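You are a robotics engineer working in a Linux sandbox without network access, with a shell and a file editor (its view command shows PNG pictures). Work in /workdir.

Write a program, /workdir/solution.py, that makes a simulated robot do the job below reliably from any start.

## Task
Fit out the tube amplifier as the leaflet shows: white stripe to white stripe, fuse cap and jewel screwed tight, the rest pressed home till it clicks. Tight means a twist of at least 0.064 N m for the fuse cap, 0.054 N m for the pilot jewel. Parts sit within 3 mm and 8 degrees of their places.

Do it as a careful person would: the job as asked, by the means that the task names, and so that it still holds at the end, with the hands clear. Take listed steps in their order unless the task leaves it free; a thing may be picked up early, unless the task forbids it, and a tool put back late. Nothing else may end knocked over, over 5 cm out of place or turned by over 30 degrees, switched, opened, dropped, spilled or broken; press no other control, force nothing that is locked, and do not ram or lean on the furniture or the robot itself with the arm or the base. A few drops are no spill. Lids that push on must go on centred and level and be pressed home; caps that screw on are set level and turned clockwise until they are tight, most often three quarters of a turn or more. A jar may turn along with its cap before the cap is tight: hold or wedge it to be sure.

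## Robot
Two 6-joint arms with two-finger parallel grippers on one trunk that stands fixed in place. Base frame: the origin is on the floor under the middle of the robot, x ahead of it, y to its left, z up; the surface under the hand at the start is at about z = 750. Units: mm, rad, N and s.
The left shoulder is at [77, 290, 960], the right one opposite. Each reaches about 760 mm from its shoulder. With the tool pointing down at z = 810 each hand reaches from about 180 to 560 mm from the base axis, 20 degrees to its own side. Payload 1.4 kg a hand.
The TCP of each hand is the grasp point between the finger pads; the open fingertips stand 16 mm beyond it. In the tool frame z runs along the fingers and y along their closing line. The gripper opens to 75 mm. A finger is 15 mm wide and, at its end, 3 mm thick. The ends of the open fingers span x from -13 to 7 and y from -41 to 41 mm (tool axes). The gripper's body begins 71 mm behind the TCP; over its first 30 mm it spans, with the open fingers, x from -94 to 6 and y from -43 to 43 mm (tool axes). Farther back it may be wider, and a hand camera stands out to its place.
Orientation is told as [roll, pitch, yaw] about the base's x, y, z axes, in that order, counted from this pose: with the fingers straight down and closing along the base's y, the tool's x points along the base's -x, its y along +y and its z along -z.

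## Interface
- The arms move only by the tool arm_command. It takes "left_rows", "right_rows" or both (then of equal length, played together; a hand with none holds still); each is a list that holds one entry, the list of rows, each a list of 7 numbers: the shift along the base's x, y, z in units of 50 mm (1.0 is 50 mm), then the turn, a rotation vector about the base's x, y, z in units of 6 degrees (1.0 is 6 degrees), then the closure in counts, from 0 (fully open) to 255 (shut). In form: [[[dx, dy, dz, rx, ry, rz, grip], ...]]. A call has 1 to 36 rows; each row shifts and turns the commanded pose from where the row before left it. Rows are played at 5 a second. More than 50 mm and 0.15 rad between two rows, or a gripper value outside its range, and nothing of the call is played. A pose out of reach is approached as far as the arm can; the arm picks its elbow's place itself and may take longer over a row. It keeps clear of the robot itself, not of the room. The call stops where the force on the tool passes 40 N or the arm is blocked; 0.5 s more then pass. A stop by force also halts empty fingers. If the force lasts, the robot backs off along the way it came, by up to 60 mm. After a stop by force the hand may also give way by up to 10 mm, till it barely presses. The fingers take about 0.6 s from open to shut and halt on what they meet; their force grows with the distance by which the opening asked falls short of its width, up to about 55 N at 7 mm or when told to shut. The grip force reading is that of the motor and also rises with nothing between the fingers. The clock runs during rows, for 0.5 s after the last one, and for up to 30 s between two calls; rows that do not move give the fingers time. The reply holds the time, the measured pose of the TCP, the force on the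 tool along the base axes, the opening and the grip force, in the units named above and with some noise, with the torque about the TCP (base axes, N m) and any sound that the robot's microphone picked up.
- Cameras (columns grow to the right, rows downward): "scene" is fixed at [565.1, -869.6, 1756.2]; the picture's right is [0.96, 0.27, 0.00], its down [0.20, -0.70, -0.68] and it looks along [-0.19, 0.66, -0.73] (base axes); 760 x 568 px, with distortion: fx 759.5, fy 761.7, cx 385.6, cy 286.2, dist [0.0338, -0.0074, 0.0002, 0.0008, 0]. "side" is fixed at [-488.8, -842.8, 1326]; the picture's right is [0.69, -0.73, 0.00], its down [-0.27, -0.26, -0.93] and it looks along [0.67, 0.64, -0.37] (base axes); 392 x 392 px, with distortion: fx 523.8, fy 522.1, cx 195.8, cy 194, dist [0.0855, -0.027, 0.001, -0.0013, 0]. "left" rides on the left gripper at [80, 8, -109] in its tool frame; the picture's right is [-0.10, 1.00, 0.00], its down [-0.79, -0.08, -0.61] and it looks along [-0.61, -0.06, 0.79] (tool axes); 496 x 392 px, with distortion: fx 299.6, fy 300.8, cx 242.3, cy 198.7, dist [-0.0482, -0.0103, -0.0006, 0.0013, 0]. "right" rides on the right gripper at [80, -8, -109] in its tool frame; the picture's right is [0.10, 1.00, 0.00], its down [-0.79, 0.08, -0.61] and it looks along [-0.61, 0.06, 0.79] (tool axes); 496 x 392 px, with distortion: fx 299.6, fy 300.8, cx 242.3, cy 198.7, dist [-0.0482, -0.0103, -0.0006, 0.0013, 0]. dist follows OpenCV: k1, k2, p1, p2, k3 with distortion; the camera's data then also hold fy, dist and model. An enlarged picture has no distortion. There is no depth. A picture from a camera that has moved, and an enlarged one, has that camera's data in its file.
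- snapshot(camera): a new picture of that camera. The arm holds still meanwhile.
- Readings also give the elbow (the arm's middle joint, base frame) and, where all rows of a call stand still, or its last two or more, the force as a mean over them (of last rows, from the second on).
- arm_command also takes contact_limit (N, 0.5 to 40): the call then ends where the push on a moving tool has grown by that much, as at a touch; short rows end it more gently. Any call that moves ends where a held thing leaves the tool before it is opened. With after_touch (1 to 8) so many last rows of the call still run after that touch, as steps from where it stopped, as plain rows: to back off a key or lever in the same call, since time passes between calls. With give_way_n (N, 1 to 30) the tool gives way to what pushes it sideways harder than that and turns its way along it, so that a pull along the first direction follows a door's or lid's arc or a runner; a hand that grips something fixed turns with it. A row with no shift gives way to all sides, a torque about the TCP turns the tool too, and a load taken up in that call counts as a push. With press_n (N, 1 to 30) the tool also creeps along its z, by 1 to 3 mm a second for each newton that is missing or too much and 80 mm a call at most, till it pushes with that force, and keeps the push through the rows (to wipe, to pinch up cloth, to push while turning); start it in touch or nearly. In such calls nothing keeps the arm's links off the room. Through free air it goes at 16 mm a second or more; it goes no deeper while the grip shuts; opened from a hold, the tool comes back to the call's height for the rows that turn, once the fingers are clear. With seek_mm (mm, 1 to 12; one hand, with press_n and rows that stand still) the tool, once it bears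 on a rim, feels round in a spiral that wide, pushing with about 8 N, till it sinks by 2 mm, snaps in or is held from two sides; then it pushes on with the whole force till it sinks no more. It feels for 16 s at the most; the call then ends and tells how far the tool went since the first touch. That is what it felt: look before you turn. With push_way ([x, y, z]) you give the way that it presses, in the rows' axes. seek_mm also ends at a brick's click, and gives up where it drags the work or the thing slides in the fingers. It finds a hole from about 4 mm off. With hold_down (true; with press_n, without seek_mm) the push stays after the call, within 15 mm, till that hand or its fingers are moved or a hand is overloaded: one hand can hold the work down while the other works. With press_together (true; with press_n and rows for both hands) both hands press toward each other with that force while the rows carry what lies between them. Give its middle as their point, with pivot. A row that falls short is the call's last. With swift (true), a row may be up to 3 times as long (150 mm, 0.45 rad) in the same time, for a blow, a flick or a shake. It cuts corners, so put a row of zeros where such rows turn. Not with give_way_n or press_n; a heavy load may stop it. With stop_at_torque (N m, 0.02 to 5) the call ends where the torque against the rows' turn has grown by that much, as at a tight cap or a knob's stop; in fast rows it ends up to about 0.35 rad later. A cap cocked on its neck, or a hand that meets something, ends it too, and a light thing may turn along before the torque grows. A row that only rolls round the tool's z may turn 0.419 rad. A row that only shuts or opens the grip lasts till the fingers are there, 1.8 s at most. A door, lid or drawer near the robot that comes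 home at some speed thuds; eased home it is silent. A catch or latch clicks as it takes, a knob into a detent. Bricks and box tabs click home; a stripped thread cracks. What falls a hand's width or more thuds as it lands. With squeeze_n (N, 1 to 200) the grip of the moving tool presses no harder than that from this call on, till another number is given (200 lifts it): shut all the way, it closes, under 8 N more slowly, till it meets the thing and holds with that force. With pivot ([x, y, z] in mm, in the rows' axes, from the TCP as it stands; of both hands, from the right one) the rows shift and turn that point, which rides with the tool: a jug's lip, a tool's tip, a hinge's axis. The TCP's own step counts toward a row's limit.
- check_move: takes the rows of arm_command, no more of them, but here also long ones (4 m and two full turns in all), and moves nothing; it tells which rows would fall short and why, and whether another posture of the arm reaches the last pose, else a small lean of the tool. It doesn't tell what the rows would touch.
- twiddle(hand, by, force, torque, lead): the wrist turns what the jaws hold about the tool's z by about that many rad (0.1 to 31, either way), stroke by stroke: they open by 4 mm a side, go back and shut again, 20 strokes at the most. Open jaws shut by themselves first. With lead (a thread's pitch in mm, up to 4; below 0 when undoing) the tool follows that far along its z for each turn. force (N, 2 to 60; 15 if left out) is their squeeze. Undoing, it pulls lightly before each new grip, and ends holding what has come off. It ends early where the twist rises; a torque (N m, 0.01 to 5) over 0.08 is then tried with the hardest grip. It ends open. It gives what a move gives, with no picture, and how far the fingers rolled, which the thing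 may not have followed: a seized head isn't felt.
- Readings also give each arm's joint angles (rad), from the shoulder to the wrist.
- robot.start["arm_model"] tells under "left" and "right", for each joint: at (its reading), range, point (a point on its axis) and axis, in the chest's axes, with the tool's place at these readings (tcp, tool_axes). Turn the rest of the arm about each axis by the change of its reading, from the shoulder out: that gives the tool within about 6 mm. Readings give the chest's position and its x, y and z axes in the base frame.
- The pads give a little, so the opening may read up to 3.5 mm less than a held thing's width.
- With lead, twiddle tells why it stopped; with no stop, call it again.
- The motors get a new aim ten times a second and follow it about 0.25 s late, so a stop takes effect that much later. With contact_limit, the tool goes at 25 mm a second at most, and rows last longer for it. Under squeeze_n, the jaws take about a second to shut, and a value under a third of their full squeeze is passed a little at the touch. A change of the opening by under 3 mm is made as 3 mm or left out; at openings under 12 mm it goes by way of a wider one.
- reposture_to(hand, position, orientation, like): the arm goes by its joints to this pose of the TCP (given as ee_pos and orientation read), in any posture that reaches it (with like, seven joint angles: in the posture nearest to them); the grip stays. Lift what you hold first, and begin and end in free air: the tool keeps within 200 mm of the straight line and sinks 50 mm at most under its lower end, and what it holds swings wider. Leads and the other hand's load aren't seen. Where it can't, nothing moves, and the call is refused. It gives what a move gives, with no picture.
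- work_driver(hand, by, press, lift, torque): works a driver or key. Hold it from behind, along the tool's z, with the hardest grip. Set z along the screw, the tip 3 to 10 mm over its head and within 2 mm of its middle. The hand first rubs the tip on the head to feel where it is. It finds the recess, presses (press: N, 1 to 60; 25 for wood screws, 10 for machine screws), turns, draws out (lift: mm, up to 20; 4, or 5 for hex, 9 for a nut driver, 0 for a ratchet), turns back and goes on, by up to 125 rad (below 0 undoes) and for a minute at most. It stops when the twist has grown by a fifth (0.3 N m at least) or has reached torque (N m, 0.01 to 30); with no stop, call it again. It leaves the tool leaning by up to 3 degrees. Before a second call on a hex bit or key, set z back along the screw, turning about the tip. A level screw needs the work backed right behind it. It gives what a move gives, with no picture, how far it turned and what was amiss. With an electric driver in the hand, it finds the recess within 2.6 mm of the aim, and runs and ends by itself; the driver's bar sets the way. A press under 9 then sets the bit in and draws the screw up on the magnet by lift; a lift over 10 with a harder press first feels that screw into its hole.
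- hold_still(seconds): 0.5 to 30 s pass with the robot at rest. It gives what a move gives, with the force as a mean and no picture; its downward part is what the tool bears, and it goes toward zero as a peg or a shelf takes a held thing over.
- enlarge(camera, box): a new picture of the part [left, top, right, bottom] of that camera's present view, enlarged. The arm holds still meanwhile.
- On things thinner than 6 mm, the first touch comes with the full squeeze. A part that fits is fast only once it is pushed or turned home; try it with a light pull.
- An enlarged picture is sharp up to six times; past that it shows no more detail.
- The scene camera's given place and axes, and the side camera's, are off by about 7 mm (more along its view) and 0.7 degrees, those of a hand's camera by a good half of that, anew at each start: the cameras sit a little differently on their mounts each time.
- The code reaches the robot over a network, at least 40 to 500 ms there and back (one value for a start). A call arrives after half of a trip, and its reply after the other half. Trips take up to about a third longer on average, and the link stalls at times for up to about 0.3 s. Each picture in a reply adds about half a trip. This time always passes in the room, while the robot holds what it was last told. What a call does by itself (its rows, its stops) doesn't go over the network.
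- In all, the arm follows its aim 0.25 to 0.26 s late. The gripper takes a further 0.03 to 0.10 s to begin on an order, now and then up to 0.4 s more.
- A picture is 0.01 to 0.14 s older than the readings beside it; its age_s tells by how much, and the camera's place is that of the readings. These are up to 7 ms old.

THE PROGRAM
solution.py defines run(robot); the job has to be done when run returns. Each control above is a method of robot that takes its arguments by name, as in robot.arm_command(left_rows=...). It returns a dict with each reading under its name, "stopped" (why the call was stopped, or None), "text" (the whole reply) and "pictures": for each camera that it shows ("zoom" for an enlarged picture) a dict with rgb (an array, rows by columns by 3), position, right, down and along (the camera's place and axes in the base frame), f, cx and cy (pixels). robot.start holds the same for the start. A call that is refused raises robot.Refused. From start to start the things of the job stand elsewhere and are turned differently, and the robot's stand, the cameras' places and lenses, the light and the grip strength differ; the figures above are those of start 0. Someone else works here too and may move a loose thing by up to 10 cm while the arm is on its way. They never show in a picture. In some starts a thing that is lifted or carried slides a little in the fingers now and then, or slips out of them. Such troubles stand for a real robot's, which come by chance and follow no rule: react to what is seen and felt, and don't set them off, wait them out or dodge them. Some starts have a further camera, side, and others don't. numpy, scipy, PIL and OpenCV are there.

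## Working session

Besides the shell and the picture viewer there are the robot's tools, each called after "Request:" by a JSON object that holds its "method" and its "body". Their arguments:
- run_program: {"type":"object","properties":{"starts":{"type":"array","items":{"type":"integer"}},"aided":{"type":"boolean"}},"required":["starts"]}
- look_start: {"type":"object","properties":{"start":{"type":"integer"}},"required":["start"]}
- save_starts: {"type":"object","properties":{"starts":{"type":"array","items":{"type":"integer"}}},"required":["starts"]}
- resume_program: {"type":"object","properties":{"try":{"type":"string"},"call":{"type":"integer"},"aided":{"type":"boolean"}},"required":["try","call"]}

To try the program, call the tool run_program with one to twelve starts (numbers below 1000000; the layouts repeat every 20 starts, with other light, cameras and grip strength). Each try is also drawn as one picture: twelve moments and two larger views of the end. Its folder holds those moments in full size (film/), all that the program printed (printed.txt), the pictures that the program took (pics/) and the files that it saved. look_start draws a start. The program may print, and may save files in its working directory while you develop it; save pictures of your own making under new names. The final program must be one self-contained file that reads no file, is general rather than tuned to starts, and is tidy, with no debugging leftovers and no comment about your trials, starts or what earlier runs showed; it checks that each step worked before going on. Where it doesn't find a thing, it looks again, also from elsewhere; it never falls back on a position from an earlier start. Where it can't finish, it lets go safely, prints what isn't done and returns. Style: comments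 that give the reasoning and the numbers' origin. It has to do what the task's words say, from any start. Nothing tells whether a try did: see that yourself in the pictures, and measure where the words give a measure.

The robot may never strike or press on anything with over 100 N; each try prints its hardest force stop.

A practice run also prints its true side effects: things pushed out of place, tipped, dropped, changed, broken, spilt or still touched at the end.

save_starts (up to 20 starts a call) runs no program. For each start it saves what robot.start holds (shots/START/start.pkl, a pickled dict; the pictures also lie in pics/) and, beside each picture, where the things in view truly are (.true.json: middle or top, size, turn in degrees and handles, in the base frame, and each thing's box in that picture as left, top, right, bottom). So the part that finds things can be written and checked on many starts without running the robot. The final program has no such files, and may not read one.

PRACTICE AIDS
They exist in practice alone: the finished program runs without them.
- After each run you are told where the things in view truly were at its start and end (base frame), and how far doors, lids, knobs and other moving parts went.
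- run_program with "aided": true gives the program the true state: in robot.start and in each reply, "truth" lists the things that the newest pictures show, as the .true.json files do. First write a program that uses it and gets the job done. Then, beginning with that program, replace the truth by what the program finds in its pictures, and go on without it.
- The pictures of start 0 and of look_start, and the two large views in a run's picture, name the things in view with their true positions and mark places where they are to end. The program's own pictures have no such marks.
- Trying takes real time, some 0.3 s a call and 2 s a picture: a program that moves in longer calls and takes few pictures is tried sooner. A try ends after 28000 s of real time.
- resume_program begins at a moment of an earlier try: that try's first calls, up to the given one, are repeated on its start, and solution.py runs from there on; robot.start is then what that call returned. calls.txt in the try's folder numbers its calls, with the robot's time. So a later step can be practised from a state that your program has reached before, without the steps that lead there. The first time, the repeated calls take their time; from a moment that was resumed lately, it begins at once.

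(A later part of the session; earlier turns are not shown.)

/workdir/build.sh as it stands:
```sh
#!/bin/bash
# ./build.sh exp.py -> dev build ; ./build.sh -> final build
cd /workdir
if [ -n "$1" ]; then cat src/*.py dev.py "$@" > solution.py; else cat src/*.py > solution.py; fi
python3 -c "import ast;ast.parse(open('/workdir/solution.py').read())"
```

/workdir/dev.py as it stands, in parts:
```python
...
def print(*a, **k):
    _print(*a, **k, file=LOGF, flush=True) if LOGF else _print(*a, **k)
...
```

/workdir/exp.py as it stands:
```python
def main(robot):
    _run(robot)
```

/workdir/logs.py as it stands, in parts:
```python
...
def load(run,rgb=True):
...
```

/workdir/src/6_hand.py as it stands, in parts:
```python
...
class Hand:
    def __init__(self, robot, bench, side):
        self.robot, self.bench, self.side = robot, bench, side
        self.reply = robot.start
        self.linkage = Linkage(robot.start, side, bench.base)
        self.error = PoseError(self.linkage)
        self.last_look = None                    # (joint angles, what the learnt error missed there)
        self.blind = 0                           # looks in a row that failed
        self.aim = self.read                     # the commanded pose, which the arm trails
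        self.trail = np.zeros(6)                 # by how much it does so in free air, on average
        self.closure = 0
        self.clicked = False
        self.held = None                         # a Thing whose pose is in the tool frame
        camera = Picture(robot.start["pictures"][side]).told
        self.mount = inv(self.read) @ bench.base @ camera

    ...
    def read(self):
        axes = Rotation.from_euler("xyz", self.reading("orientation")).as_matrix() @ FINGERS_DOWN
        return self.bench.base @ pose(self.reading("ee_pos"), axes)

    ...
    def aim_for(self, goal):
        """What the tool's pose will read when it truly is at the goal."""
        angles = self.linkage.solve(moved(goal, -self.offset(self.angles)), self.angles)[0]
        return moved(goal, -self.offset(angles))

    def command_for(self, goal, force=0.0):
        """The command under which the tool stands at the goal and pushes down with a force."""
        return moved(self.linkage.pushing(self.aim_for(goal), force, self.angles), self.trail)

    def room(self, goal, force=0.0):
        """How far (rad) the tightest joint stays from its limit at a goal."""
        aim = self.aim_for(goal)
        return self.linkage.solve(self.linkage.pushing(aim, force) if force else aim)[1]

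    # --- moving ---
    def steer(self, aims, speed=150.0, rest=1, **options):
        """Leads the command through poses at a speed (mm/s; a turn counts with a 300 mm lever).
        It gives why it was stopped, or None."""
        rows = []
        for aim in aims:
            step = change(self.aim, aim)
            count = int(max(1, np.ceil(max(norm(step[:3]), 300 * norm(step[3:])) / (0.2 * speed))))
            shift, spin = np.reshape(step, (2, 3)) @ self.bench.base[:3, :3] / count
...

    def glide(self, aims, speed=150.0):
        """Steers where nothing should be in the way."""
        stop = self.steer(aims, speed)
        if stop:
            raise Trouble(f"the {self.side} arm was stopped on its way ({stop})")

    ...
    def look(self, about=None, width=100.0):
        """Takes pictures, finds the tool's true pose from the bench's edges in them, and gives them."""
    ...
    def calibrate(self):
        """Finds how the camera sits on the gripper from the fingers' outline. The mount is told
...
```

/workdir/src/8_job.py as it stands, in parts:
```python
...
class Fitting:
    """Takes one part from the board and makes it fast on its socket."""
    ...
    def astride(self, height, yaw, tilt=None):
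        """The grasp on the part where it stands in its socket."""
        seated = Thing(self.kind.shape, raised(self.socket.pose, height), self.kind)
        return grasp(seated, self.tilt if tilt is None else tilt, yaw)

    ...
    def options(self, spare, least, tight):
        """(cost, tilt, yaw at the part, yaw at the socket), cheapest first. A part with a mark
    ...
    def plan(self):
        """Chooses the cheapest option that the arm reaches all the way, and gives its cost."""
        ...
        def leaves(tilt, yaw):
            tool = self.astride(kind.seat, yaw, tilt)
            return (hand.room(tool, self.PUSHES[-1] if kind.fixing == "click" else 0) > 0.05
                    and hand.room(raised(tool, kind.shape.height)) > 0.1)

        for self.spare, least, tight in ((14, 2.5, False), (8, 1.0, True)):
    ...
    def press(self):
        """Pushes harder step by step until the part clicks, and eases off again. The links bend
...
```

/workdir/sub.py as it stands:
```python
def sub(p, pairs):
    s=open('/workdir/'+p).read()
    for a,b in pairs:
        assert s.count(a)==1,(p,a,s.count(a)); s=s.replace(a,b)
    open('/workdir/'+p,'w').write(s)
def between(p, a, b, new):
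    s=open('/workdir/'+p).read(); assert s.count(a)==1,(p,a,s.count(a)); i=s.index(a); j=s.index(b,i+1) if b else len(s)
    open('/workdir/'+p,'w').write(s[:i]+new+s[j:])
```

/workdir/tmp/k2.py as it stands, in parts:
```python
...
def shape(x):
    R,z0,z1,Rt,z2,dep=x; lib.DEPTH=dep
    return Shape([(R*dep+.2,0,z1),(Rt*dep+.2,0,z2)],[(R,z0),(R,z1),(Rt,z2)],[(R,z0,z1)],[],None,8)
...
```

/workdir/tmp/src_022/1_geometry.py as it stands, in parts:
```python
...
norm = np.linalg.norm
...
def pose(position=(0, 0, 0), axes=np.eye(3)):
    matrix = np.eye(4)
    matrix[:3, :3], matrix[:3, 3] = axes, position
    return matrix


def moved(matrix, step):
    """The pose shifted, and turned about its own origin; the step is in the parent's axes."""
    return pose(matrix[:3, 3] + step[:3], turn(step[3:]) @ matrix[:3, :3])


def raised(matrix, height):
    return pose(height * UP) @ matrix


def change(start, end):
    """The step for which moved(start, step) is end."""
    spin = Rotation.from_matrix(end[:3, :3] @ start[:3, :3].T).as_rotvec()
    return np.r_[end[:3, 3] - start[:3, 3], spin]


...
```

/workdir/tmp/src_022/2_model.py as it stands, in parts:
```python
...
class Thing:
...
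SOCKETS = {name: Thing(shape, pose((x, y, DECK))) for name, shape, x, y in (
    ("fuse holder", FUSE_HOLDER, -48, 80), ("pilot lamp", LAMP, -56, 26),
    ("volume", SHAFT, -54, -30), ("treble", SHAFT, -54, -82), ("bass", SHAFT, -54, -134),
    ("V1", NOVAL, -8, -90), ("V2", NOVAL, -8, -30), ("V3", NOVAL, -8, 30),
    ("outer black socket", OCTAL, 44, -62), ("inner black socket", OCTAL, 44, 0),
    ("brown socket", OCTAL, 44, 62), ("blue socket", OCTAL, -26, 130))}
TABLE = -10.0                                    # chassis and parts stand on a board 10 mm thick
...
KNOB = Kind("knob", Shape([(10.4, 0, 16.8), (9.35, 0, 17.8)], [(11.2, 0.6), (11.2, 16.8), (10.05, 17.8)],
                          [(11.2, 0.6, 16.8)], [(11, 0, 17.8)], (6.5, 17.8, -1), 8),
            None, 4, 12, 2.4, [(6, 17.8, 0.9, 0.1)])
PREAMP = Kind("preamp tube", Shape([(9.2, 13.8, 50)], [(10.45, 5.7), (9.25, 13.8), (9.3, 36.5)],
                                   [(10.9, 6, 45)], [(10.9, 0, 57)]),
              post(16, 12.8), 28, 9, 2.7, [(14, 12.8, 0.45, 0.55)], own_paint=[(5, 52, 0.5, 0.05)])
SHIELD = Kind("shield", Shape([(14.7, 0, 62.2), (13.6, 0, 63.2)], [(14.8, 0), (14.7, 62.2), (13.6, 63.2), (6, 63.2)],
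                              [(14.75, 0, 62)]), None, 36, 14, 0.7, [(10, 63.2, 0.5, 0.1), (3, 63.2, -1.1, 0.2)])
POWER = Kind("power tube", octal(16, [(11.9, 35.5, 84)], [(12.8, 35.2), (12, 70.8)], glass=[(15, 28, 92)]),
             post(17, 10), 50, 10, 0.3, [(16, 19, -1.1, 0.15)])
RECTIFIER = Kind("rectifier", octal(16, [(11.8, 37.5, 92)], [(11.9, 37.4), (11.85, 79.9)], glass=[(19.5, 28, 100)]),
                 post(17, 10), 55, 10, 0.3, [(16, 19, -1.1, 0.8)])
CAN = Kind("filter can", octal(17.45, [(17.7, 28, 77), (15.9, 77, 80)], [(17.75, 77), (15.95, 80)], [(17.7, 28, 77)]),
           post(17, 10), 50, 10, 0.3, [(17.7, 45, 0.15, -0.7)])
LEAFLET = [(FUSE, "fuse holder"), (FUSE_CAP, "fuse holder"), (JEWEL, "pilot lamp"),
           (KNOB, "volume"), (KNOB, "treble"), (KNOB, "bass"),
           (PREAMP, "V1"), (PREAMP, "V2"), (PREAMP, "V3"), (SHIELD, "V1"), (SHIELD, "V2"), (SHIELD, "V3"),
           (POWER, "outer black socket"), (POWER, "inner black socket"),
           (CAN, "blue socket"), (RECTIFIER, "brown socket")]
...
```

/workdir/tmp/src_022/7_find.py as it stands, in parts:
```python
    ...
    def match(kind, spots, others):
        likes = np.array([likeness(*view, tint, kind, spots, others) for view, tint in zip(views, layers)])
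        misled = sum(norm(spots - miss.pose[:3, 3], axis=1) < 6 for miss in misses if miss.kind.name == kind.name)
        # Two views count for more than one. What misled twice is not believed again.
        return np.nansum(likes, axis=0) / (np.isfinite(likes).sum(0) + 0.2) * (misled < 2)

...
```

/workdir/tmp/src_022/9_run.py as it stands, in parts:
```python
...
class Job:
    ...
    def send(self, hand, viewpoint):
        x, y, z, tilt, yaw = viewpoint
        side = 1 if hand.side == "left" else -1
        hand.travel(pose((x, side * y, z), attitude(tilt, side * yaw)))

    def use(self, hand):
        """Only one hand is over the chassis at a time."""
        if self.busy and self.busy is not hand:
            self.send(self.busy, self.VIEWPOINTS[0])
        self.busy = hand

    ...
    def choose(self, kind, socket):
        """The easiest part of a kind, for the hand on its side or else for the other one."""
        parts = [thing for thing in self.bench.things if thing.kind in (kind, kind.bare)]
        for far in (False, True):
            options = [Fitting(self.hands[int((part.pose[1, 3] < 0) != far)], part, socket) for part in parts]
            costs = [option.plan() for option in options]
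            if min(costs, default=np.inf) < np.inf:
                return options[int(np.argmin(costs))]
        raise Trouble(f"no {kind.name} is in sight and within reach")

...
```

```bash
cd /workdir && python3 - <<'EOF'
import pickle,glob,numpy as np
st,L=pickle.load(open('runs/023_start75/log.pkl','rb'))
for n in (370,371,372,373,396,397):
    name,kw,r=L[n-1]; print(n,np.round(kw['right_rows'][0],2).tolist()[:2],len(kw['right_rows'][0]), r['right_joint angles'], r['right_ee_pos'], r['stopped'])
print(L[371][2]['text']); print(st['arm_model']['right']['range'])
for f in sorted(glob.glob('runs/0[12]*/log.pkl')):
    st,L=pickle.load(open(f,'rb'))
    for i,(n,kw,r) in enumerate(L):
        if 'out of reach' in r['text']: print(f,i+1,[l for l in r['text'].split('\n') if 'out of reach' in l][0][:230])
EOF
```

```text
370 [[-0.1, -0.1, -0.06, -0.16, 0.19, 0.01, 255.0], [-0.1, -0.1, -0.06, -0.16, 0.19, 0.01, 255.0]] 3 [0.815, 0.38, 0.0, 2.002, 0.459, 1.829, 0.853] [324.2, -34.9, 827.6] None
371 [[-0.1, -0.1, -0.06, -0.16, 0.19, 0.0, 255.0], [-0.1, -0.1, -0.06, -0.16, 0.19, 0.0, 255.0]] 3 [0.817, 0.391, 0.0, 2.005, 0.456, 1.826, 0.855] [322.6, -35.4, 823.4] None
372 [[-0.1, -0.1, -0.05, -0.16, 0.19, 0.0, 255.0], [-0.1, -0.1, -0.05, -0.16, 0.19, 0.0, 255.0]] 3 [0.817, 0.391, 0.0, 2.005, 0.456, 1.826, 0.855] [322.4, -35.2, 823.2] None
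373 [[0.08, 0.04, 0.11, 0.05, -0.19, -0.07, 255.0], [0.08, 0.04, 0.11, 0.05, -0.19, -0.07, 255.0]] 3 [0.815, 0.377, 0.0, 2.005, 0.459, 1.833, 0.869] [323.9, -34.9, 827.8] None
396 [[-0.09, -0.09, -0.07, -0.16, 0.18, 0.01, 255.0], [-0.09, -0.09, -0.07, -0.16, 0.18, 0.01, 255.0]] 3 [0.822, 0.394, 0.0, 2.002, 0.473, 1.82, 0.831] [317.8, -36.7, 821.8] None
397 [[-0.1, -0.09, -0.06, -0.16, 0.18, 0.0, 255.0], [-0.1, -0.09, -0.06, -0.16, 0.18, 0.0, 255.0]] 3 [0.822, 0.394, 0.0, 2.002, 0.473, 1.82, 0.831] [317.9, -36.7, 821.8] None
time_s: 575.4
left_ee_pos: [329.0, 255.7, 954.2]
left_orientation: [0.005, -0.056, 0.014]
left_force: [0.2, -0.7, 0.1]
left_wrist_torque: [-0.04, -0.01, 0.03]
left_opening: 28.9
left_gripper_force: 0.0
left_joint angles: [0.147, 0.12, 0.0, 1.791, 1.175, 1.585, 0.161]
left_elbow: [110.9, 292.1, 1221.9]
right_ee_pos: [322.4, -35.2, 823.2]
right_orientation: [0.061, -0.379, -0.087]
right_force: [1.9, 2.4, 26.5]
right_wrist_torque: [-0.1, 0.02, 0.05]
right_opening: 21.1
right_gripper_force: 40.9
right_joint angles: [0.817, 0.391, 0.0, 2.005, 0.456, 1.826, 0.855]
right_elbow: [143.0, -211.8, 1203.8]
right hand out of reach, approached as far as the arm can: row 1 (row 1: the arm would meet the robot's body; short by 5.0 mm and 0.017 rad)
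right joints allow a turn about the tool's z of: [0.0, -2.094]
chest position: [-0.1, 0.1, 960.0]
chest axes: [[1.0, 0.0, 0.0003], [0.0, 1.0, -0.0001], [-0.0003, 0.0001, 1.0]]
[[-2.58309, 3.01942], [-1.53589, 2.05949], [0.0, 0.0], [0.03491, 3.05433], [-1.53589, 1.53589], [0.03491, 3.10669], [-2.05949, 2.05949]]
runs/017_start46/log.pkl 687 left hand out of reach, approached as far as the arm can: row 9 (row 9: the arm can't take that pose from this posture; short by 7.0 mm and 0.0 rad)
runs/017_start46/log.pkl 690 left hand out of reach, approached as far as the arm can: row 2 (row 2: the arm can't take that pose from this posture; short by 8.0 mm and 0.0 rad)
runs/017_start47/log.pkl 665 left hand out of reach, approached as far as the arm can: row 9 (row 9: the arm can't take that pose from this posture; short by 6.0 mm and 0.0 rad)
runs/017_start47/log.pkl 668 left hand out of reach, approached as far as the arm can: row 2 (row 2: the arm can't take that pose from this posture; short by 4.0 mm and 0.0 rad)
runs/018_start57/log.pkl 988 left hand out of reach, approached as far as the arm can: row 3 (row 3: joint 4, 6 at its end (1 is at the shoulder); short by 1.0 mm and 0.122 rad)
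runs/018_start57/log.pkl 990 left hand out of reach, approached as far as the arm can: row 2 (row 2: joint 4, 6 at its end (1 is at the shoulder); short by 7.0 mm and 0.0 rad)
runs/018_start61/log.pkl 779 left hand out of reach, approached as far as the arm can: row 2 (row 2: joint 6 at its end (1 is at the shoulder); short by 1.0 mm and 0.122 rad)
runs/018_start61/log.pkl 827 left hand out of reach, approached as far as the arm can: row 2 (row 2: joint 6 at its end (1 is at the shoulder); short by 1.0 mm and 0.122 rad)
runs/018_start61/log.pkl 829 left hand out of reach, approached as far as the arm can: row 6 (row 6: joint 4, 6 at its end (1 is at the shoulder); short by 7.0 mm and 0.0 rad)
runs/018_start61/log.pkl 926 left hand out of reach, approached as far as the arm can: row 2 (row 2: joint 6 at its end (1 is at the shoulder); short by 1.0 mm and 0.122 rad)
runs/018_start61/log.pkl 928 left hand out of reach, approached as far as the arm can: row 6 (row 6: joint 4, 6 at its end (1 is at the shoulder); short by 7.0 mm and 0.0 rad)
runs/023_start75/log.pkl 372 right hand out of reach, approached as far as the arm can: row 1 (row 1: the arm would meet the robot's body; short by 5.0 mm and 0.017 rad)
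runs/023_start75/log.pkl 397 right hand out of reach, approached as far as the arm can: row 1 (row 1: the arm would meet the robot's body; short by 8.0 mm and 0.017 rad)
```

```bash
cd /workdir && cat > st7.py <<'EOF'
import re,glob,collections,sys
PUSHES=(4,10,15,20,24,28,32,36,40)
AB={'knob':'K','preamp tube':'V','shield':'S','power tube':'P','filter can':'C','rectifier':'R'}
H=collections.defaultdict(collections.Counter); PL=collections.defaultdict(collections.Counter)
for d in sorted(sum([glob.glob(f'/workdir/runs/{int(a):03d}_start*/dev.txt') for a in sys.argv[1:]],[])):
    out=[]; n=collections.Counter()
    for p in open(d).read().split('=====')[1:]:
        m=re.match(r' (.*?) (left|right) \[.*?\] (\S+) (\S+)',p); name=m.group(1)
        if name not in AB: continue
        pr=re.findall(r'^#\d+ push<press.*F \[\S+ \S+ (\S+)\].*op \S+ (.*)$',p,re.M)
        for i,(f,h) in enumerate(pr[:9]):
            if 'snap' in h:
                out.append(f'{AB[name]}{PUSHES[i]}'); H[name][PUSHES[i]]+=1; n[name]+=1; PL[name,n[name]][m.group(2)[0],m.group(3),m.group(4)]+=1; break
    if len(out)>5 and d.split('/')[-2][:3]=='023': print(d.split('/')[-2],' '.join(out))
for k,v in H.items(): print(k,sorted(v.items()))
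for k,v in PL.items(): print(k,v.most_common(4))
EOF
python3 st7.py 15 16 18 21 23
```

```text
023_start65 K24 K32 K20 V20 V15 V15 S20 S20 S28 P20 P20 C28 R20
023_start66 K32 K20 K24 V20 V20 V15 S32 S28 S32 P15 P15 C24 R24
023_start67 K24 K28 K28 V28 V20 V24 S32 S28 S32 P15 P20 C24 R20
023_start68 K28 K15 K20 V15 V20 V15 S24 S20 S24 P28 P15 C32 R20
023_start69 K28 K28 K32 V10 V15 V15 S28 S20 S24 P24 P15 C28 R20
023_start70 K24 K32 K20 V20 V24 V20 S28 S32 S24 P15 P28 C28 R24
023_start71 K32 K20 K15 V24 V15 V28 S24 S20 S28 P20 P4 C20 R28
023_start72 K28 K24 K32 V20 V15 V15 S20 S32 S20 P10 P24 C20 R15
023_start73 K20 K36 K24 V20 V20 V28 S24 S24 S24 P15 P28 C20 R28
023_start74 K15 K24 K32 V28 V15 V20 S32 S24 S24 P10 P20 C28 R28
023_start76 K32 K20 K15 V15 V10 V15 S20 S20 S24 P20 P32 C24 R10
knob [(10, 3), (15, 23), (20, 32), (24, 26), (28, 19), (32, 19), (36, 1)]
preamp tube [(10, 10), (15, 45), (20, 32), (24, 21), (28, 15)]
shield [(15, 2), (20, 47), (24, 28), (28, 32), (32, 14)]
power tube [(4, 2), (10, 13), (15, 25), (20, 24), (24, 8), (28, 4), (32, 1)]
filter can [(15, 2), (20, 13), (24, 10), (28, 9), (32, 4)]
rectifier [(4, 1), (10, 8), (15, 6), (20, 10), (24, 4), (28, 9)]
('knob', 1) [(('r', '20', '0'), 40), (('r', '20', '-45'), 1)]
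('knob', 2) [(('r', '20', '0'), 38), (('r', '20', '-15'), 1), (('r', '20', '45'), 1), (('r', '35', '-45'), 1)]
('knob', 3) [(('r', '20', '15'), 28), (('r', '20', '0'), 9), (('r', '30', '15'), 1), (('r', '25', '15'), 1)]
('preamp tube', 1) [(('r', '20', '-15'), 40), (('r', '15', '45'), 1)]
('preamp tube', 2) [(('r', '20', '0'), 40), (('r', '20', '-30'), 1)]
('preamp tube', 3) [(('r', '20', '0'), 39), (('r', '40', '15'), 1), (('r', '20', '45'), 1)]
('shield', 1) [(('r', '20', '0'), 41)]
('shield', 2) [(('r', '20', '0'), 41)]
('shield', 3) [(('r', '20', '15'), 41)]
('power tube', 1) [(('l', '25', '-45'), 28), (('l', '35', '0'), 9), (('l', '25', '-15'), 1), (('l', '25', '-60'), 1)]
('power tube', 2) [(('l', '20', '-15'), 24), (('l', '15', '-15'), 9), (('l', '20', '-45'), 4), (('l', '20', '0'), 1)]
('filter can', 1) [(('l', '20', '0'), 38)]
('rectifier', 1) [(('l', '20', '-30'), 22), (('l', '20', '-45'), 15), (('l', '15', '-45'), 1)]
```

```bash
cd /workdir && cat > exp_chk.py <<'EOF'
def main(robot):
    job = Job(robot, list(LEAFLET))
    for hand in job.hands:
        hand.calibrate()
        for v in Job.OVERVIEWS[:2]: job.send(hand, v); hand.look()
        job.send(hand, Job.VIEWPOINTS[0]); hand.look()
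    shown = 0
    def check(h, aims):
        nonlocal shown
        rows = []; prev = h.aim
        for a in aims:
            shift, spin = np.reshape(change(prev, a), (2, 3)) @ h.bench.base[:3, :3]
            rows.append([*(shift / 50).tolist(), *(spin / np.radians(6)).tolist(), h.closure]); prev = a
        r = robot.check_move(**{f'{h.side}_rows': [rows]})
        if shown < 1 or ('short' in r['text'] and shown < 3): print({k: v for k, v in r.items() if k != 'pictures'}); shown += 1
        return r['text']
    import re
    for side, kind, name, atts in ((1, KNOB, 'volume', [(20, 0), (15, 0), (10, 0), (0, 0), (20, 30), (20, -30), (20, 45)]), (1, KNOB, 'treble', [(20, 0), (10, 0)]), (1, KNOB, 'bass', [(20, 15)]),
            (1, PREAMP, 'V3', [(20, 0), (10, 0)]), (1, SHIELD, 'V3', [(20, 15)]), (1, PREAMP, 'V2', [(20, 0)]),
            (0, POWER, 'outer black socket', [(25, -45), (35, 0)]), (0, POWER, 'inner black socket', [(20, -15)]), (0, CAN, 'blue socket', [(20, 0)]), (0, RECTIFIER, 'brown socket', [(20, -30), (20, -45)])):
        h = job.hands[side]; f = Fitting(h, Thing(kind.shape, np.eye(4), kind), SOCKETS[name])
        for tilt, yaw in atts:
            tool = f.astride(kind.seat, yaw, tilt)
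            t = check(h, [h.aim_for(raised(tool, 80))] + [h.command_for(tool, F) for F in (0, 20, 24, 28, 32, 36, 40, 44, 48)])
            print(kind.name, name, tilt, yaw, 'room %.2f' % h.room(tool, 40), [l[:200] for l in t.split('\n') if not l.startswith(('left_', 'right_', 'chest', 'time_s'))])
EOF
./build.sh exp_chk.py
```

```text
(no output)
```

Request:
{"method": "run_program", "body": {"starts": [75]}}

```text
start 75: the program ran to its end; ended at 37 s after 56 calls; force stops 0; side effects: none; picture: runs/024_start75/film.png
truly, at the start (base frame, mm): mains fuse middle [388.0, 195.0, 776.0], turned -90.0 degrees; fuse cap middle [328.0, 195.0, 770.0], turned -90.0 degrees; pilot jewel middle [328.0, 257.0, 770.0], turned -90.0 degrees; amplifier knob middle [328.0, -235.0, 768.0], turned -90.0 degrees; amplifier knob middle [328.0, -297.0, 768.0], turned -90.0 degrees; amplifier knob middle [328.0, -359.0, 768.0], turned -90.0 degrees; preamp tube middle [392.0, -235.0, 788.0], turned -90.0 degrees; preamp tube middle [392.0, -297.0, 788.0], turned -90.0 degrees; preamp tube middle [392.0, -359.0, 788.0], turned -90.0 degrees; tube shield middle [456.0, -235.0, 791.0], turned -90.0 degrees; tube shield middle [456.0, -297.0, 791.0], turned -90.0 degrees; tube shield middle [456.0, -359.0, 791.0], turned -90.0 degrees; rectifier tube middle [454.0, 195.0, 810.0], turned -90.0 degrees; power tube middle [454.0, 257.0, 806.0], turned -90.0 degrees; power tube middle [454.0, 319.0, 806.0], turned -90.0 degrees; filter can middle [388.0, 319.0, 800.0], turned -90.0 degrees
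truly, at the end (base frame, mm): mains fuse middle [388.0, 195.0, 776.0], turned -90.0 degrees; fuse cap middle [328.0, 195.0, 770.0], turned -90.0 degrees; pilot jewel middle [328.0, 257.0, 770.0], turned -90.0 degrees; amplifier knob middle [328.0, -235.0, 768.0], turned -90.0 degrees; amplifier knob middle [328.0, -297.0, 768.0], turned -90.0 degrees; amplifier knob middle [328.0, -359.0, 768.0], turned -90.0 degrees; preamp tube middle [392.0, -235.0, 788.0], turned -90.0 degrees; preamp tube middle [392.0, -297.0, 788.0], turned -90.0 degrees; preamp tube middle [392.0, -359.0, 788.0], turned -90.0 degrees; tube shield middle [456.0, -235.0, 791.0], turned -90.0 degrees; tube shield middle [456.0, -297.0, 791.0], turned -90.0 degrees; tube shield middle [456.0, -359.0, 791.0], turned -90.0 degrees; rectifier tube middle [454.0, 195.0, 810.0], turned -90.0 degrees; power tube middle [454.0, 257.0, 806.0], turned -90.0 degrees; power tube middle [454.0, 319.0, 806.0], turned -90.0 degrees; filter can middle [388.0, 319.0, 800.0], turned -90.0 degrees
```

```bash
cd /workdir && grep -v -E "^#|fit ov" runs/024_start75/dev.txt | cut -c1-700
```

```text
CHASSIS [-0.5   2.12 -2.17  0.    0.   -0.05]
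{'stopped': None, 'text': "right hand would fall short: row 6, 7, 8, 9, 10 (row 6: the arm would meet the robot's body; short by 4.0 mm and 0.017 rad; no clear posture reaches the last pose from here; it does with the tool turned by [0.0, 0.244, -0.087] rad about the base axes)", 'right hand would fall short': "row 6, 7, 8, 9, 10 (row 6: the arm would meet the robot's body; short by 4.0 mm and 0.017 rad; no clear posture reaches the last pose from here; it does with the tool turned by [0.0, 0.244, -0.087] rad about the base axes)", 'real': 0.25849390029907227}
knob volume 20 0 room 0.89 ["right hand would fall short: row 6, 7, 8, 9, 10 (row 6: the arm would meet the robot's body; short by 4.0 mm and 0.017 rad; no clear posture reaches the last pose from here; it does with the tool turn"]
{'stopped': None, 'text': "right hand would fall short: row 9, 10 (row 9: the arm would meet the robot's body; short by 12.0 mm and 0.035 rad; no clear posture reaches the last pose from here; it does with the tool turned by [-0.192, 0.175, -0.052] rad about the base axes)", 'right hand would fall short': "row 9, 10 (row 9: the arm would meet the robot's body; short by 12.0 mm and 0.035 rad; no clear posture reaches the last pose from here; it does with the tool turned by [-0.192, 0.175, -0.052] rad about the base axes)", 'real': 0.14914321899414062}
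knob volume 15 0 room 0.85 ["right hand would fall short: row 9, 10 (row 9: the arm would meet the robot's body; short by 12.0 mm and 0.035 rad; no clear posture reaches the last pose from here; it does with the tool turned by [-"]
knob volume 10 0 room 0.83 ['every row is in reach']
knob volume 0 0 room 0.78 ['every row is in reach']
knob volume 20 30 room 0.90 ['every row is in reach']
{'stopped': None, 'text': "right hand would fall short: row 7, 8, 9, 10 (row 7: the arm would meet the robot's body; short by 4.0 mm and 0.017 rad; no clear posture reaches the last pose from here; it does with the tool turned by [-0.07, 0.227, -0.105] rad about the base axes)", 'right hand would fall short': "row 7, 8, 9, 10 (row 7: the arm would meet the robot's body; short by 4.0 mm and 0.017 rad; no clear posture reaches the last pose from here; it does with the tool turned by [-0.07, 0.227, -0.105] rad about the base axes)", 'real': 0.16154217720031738}
knob volume 20 -30 room 0.70 ["right hand would fall short: row 7, 8, 9, 10 (row 7: the arm would meet the robot's body; short by 4.0 mm and 0.017 rad; no clear posture reaches the last pose from here; it does with the tool turned "]
knob volume 20 45 room 0.90 ['every row is in reach']
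knob treble 20 0 room 0.79 ['every row is in reach']
knob treble 10 0 room 0.90 ['every row is in reach']
knob bass 20 15 room 0.63 ['every row is in reach']
preamp tube V3 20 0 room 0.65 ['every row is in reach']
preamp tube V3 10 0 room 0.56 ['every row is in reach']
shield V3 20 15 room 0.68 ['every row is in reach']
preamp tube V2 20 0 room 0.76 ['every row is in reach']
power tube outer black socket 25 -45 room 0.50 ['every row is in reach']
power tube outer black socket 35 0 room 0.51 ['every row is in reach']
power tube inner black socket 20 -15 room 0.52 ['every row is in reach']
filter can blue socket 20 0 room 0.77 ['every row is in reach']
rectifier brown socket 20 -30 room 0.64 ['every row is in reach']
rectifier brown socket 20 -45 room 0.64 ['every row is in reach']
real time 37 in calls 27
```

```bash
cd /workdir && python3 - <<'EOF'
from sub import *
between('src/6_hand.py', "    # --- moving ---", "    def glide(", '''    def clear_of_body(self, aims):
        """Asks the robot whether the command can be led through poses without meeting its body."""
        rows = [self.row(change(start, end)) for start, end in zip([self.aim] + aims, aims)]
        return "robot's body" not in self.robot.check_move(**{f"{self.side}_rows": [rows]})["text"]

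    # --- moving ---
    def row(self, step):
        shift, spin = np.reshape(step, (2, 3)) @ self.bench.base[:3, :3]
        return [*(shift / 50).tolist(), *(spin / np.radians(6)).tolist(), self.closure]

    def steer(self, aims, speed=150.0, rest=1, **options):
        """Leads the command through poses at a speed (mm/s; a turn counts with a 300 mm lever).
        It gives why it was stopped, or None."""
        rows, lag = [], change(self.read, self.aim)
        for aim in aims:
            step = change(self.aim, aim)
            count = int(max(1, np.ceil(max(norm(step[:3]), 300 * norm(step[3:])) / (0.2 * speed))))
            rows += [self.row(step / count)] * count
            self.aim = aim
        rows += [self.row(np.zeros(6))] * rest
        for first in range(0, len(rows), 36):
            self.reply = self.robot.arm_command(**{f"{self.side}_rows": [rows[first:first + 36]]}, **options)
            self.clicked |= any(sound in str(self.reply.get("heard")) for sound in ("snap", "click"))
            if self.reply["stopped"]:                    # the command is set back to the pose as read
                self.aim = self.read
                return self.reply["stopped"]
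            if "out of reach" in self.reply["text"]:     # the command stays as far as it got
                self.aim = moved(self.read, lag)
                return "out of reach"
        return None

''')
sub('src/8_job.py', [
("""            tool = self.astride(kind.seat, yaw, tilt)
            return (hand.room(tool, self.PUSHES[-1] if kind.fixing == "click" else 0) > 0.05
                    and hand.room(raised(tool, kind.shape.height)) > 0.1)
""", """            tool, force = self.astride(kind.seat, yaw, tilt), self.PUSHES[-1 if kind.fixing == "click" else 0]
            above = raised(tool, kind.shape.height)
            # The command for a hard push lies far toward the robot, and it too has to be in reach.
            return (hand.room(tool, force) > 0.05 and hand.room(above) > 0.1
                    and hand.clear_of_body([hand.aim_for(above), hand.command_for(tool, force)]))
""")])
sub('src/9_run.py', [
("""            options = [Fitting(self.hands[int((part.pose[1, 3] < 0) != far)], part, socket) for part in parts]
            costs = [option.plan() for option in options]
            if min(costs, default=np.inf) < np.inf:
                return options[int(np.argmin(costs))]
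""", """            costs = {}
            for part in parts:
                option = Fitting(self.hands[int((part.pose[1, 3] < 0) != far)], part, socket)
                self.use(option.hand)
                costs[option] = option.plan()
            if min(costs.values(), default=np.inf) < np.inf:
                return min(costs, key=costs.get)
""")])
EOF
./build.sh exp.py
```

```text
(no output)
```

```bash
cd /workdir && cat t2.py | head -40
```

```text
from sv import *
import pickle, time
st = pickle.load(open('shots/0/start.pkl', 'rb'))
class R: start = st
def job():
    j = Job.__new__(Job); j.bench = Bench(pose((392, -20, 759.8))); j.hands = [Hand(R, j.bench, s) for s in ('left', 'right')]
    j.bench.things += true_parts(); return j
def done(j, f):
    j.bench.things.remove(f.part); j.bench.things.append(Thing(f.kind.shape, raised(f.goal, f.kind.seat)))
    if f.kind.ring: j.bench.things.append(Thing(f.kind.ring, f.part.pose))
if __name__ == '__main__':
  j = job()
  for kind, name in LEAFLET:
    t = time.time(); f = j.choose(kind, SOCKETS[name]); t = time.time() - t
    g = lambda tool, th, sp: round(np.sort(j.bench.gaps(carry(tool, gripper(f.width + sp)), [th]))[0], 1)
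    L = f.astride(kind.seat, f.yaw + np.degrees(f.swing))
    print(kind.name, name, f.hand.side, f.part.pose[:2, 3], f.tilt, f.yaw, round(np.degrees(f.swing)), f.spare, 'cost', round(f.plan(), 2), 'gaps', g(f.grip, f.part, f.spare), g(L, f.socket, 10), round(t, 1), 's')
    done(j, f)
```

```bash
cd /workdir && sed -i "s/^class R: start = st/class R:\n    start = st\n    def check_move(**k): return {'text': ''}/; s/^    j.bench.things += true_parts(); return j/    j.bench.things += true_parts(); j.use = lambda h: None; return j/" t2.py && python3 t2.py
```

```text
fuse fuse holder left [ -4. 215.] 30 0 0 14 cost 0.44 gaps 15.2 25.3 1.3 s
fuse cap fuse holder left [-64. 215.] 0 60 0 14 cost 2.08 gaps 7.0 14.1 0.2 s
jewel pilot lamp left [-64. 277.] 0 -45 0 14 cost 6.17 gaps 4.0 4.2 0.2 s
knob volume right [ -64. -339.] 20 0 0 14 cost 3.98 gaps 4.0 6.4 4.4 s
knob treble right [ -64. -277.] 20 0 0 14 cost 4.01 gaps 4.0 6.4 3.0 s
knob bass right [ -64. -215.] 20 15 0 14 cost 4.12 gaps 4.0 6.4 1.3 s
preamp tube V1 right [   0. -339.] 20 -15 0 14 cost 0.26 gaps 20.9 14.1 4.3 s
preamp tube V2 right [   0. -277.] 20 0 0 14 cost 0.07 gaps 25.2 25.2 3.0 s
preamp tube V3 right [   0. -215.] 20 0 0 14 cost 0.08 gaps 21.0 25.2 1.5 s
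shield V1 right [  64. -339.] 20 0 0 14 cost 0.97 gaps 18.6 9.3 5.0 s
shield V2 right [  64. -277.] 20 0 0 14 cost 0.85 gaps 18.6 9.3 3.2 s
shield V3 right [  64. -215.] 20 15 0 14 cost 1.04 gaps 17.8 9.3 1.6 s
power tube outer black socket left [ 62. 339.] 25 -45 0 14 cost 0.69 gaps 16.2 17.2 3.5 s
power tube inner black socket left [ 62. 277.] 20 -15 0 14 cost 0.55 gaps 10.1 18.3 1.5 s
filter can blue socket left [ -4. 339.] 20 0 0 14 cost 0.07 gaps 50.0 21.9 1.5 s
rectifier brown socket left [ 62. 215.] 20 -30 0 14 cost 1.35 gaps 14.8 7.3 1.4 s
```

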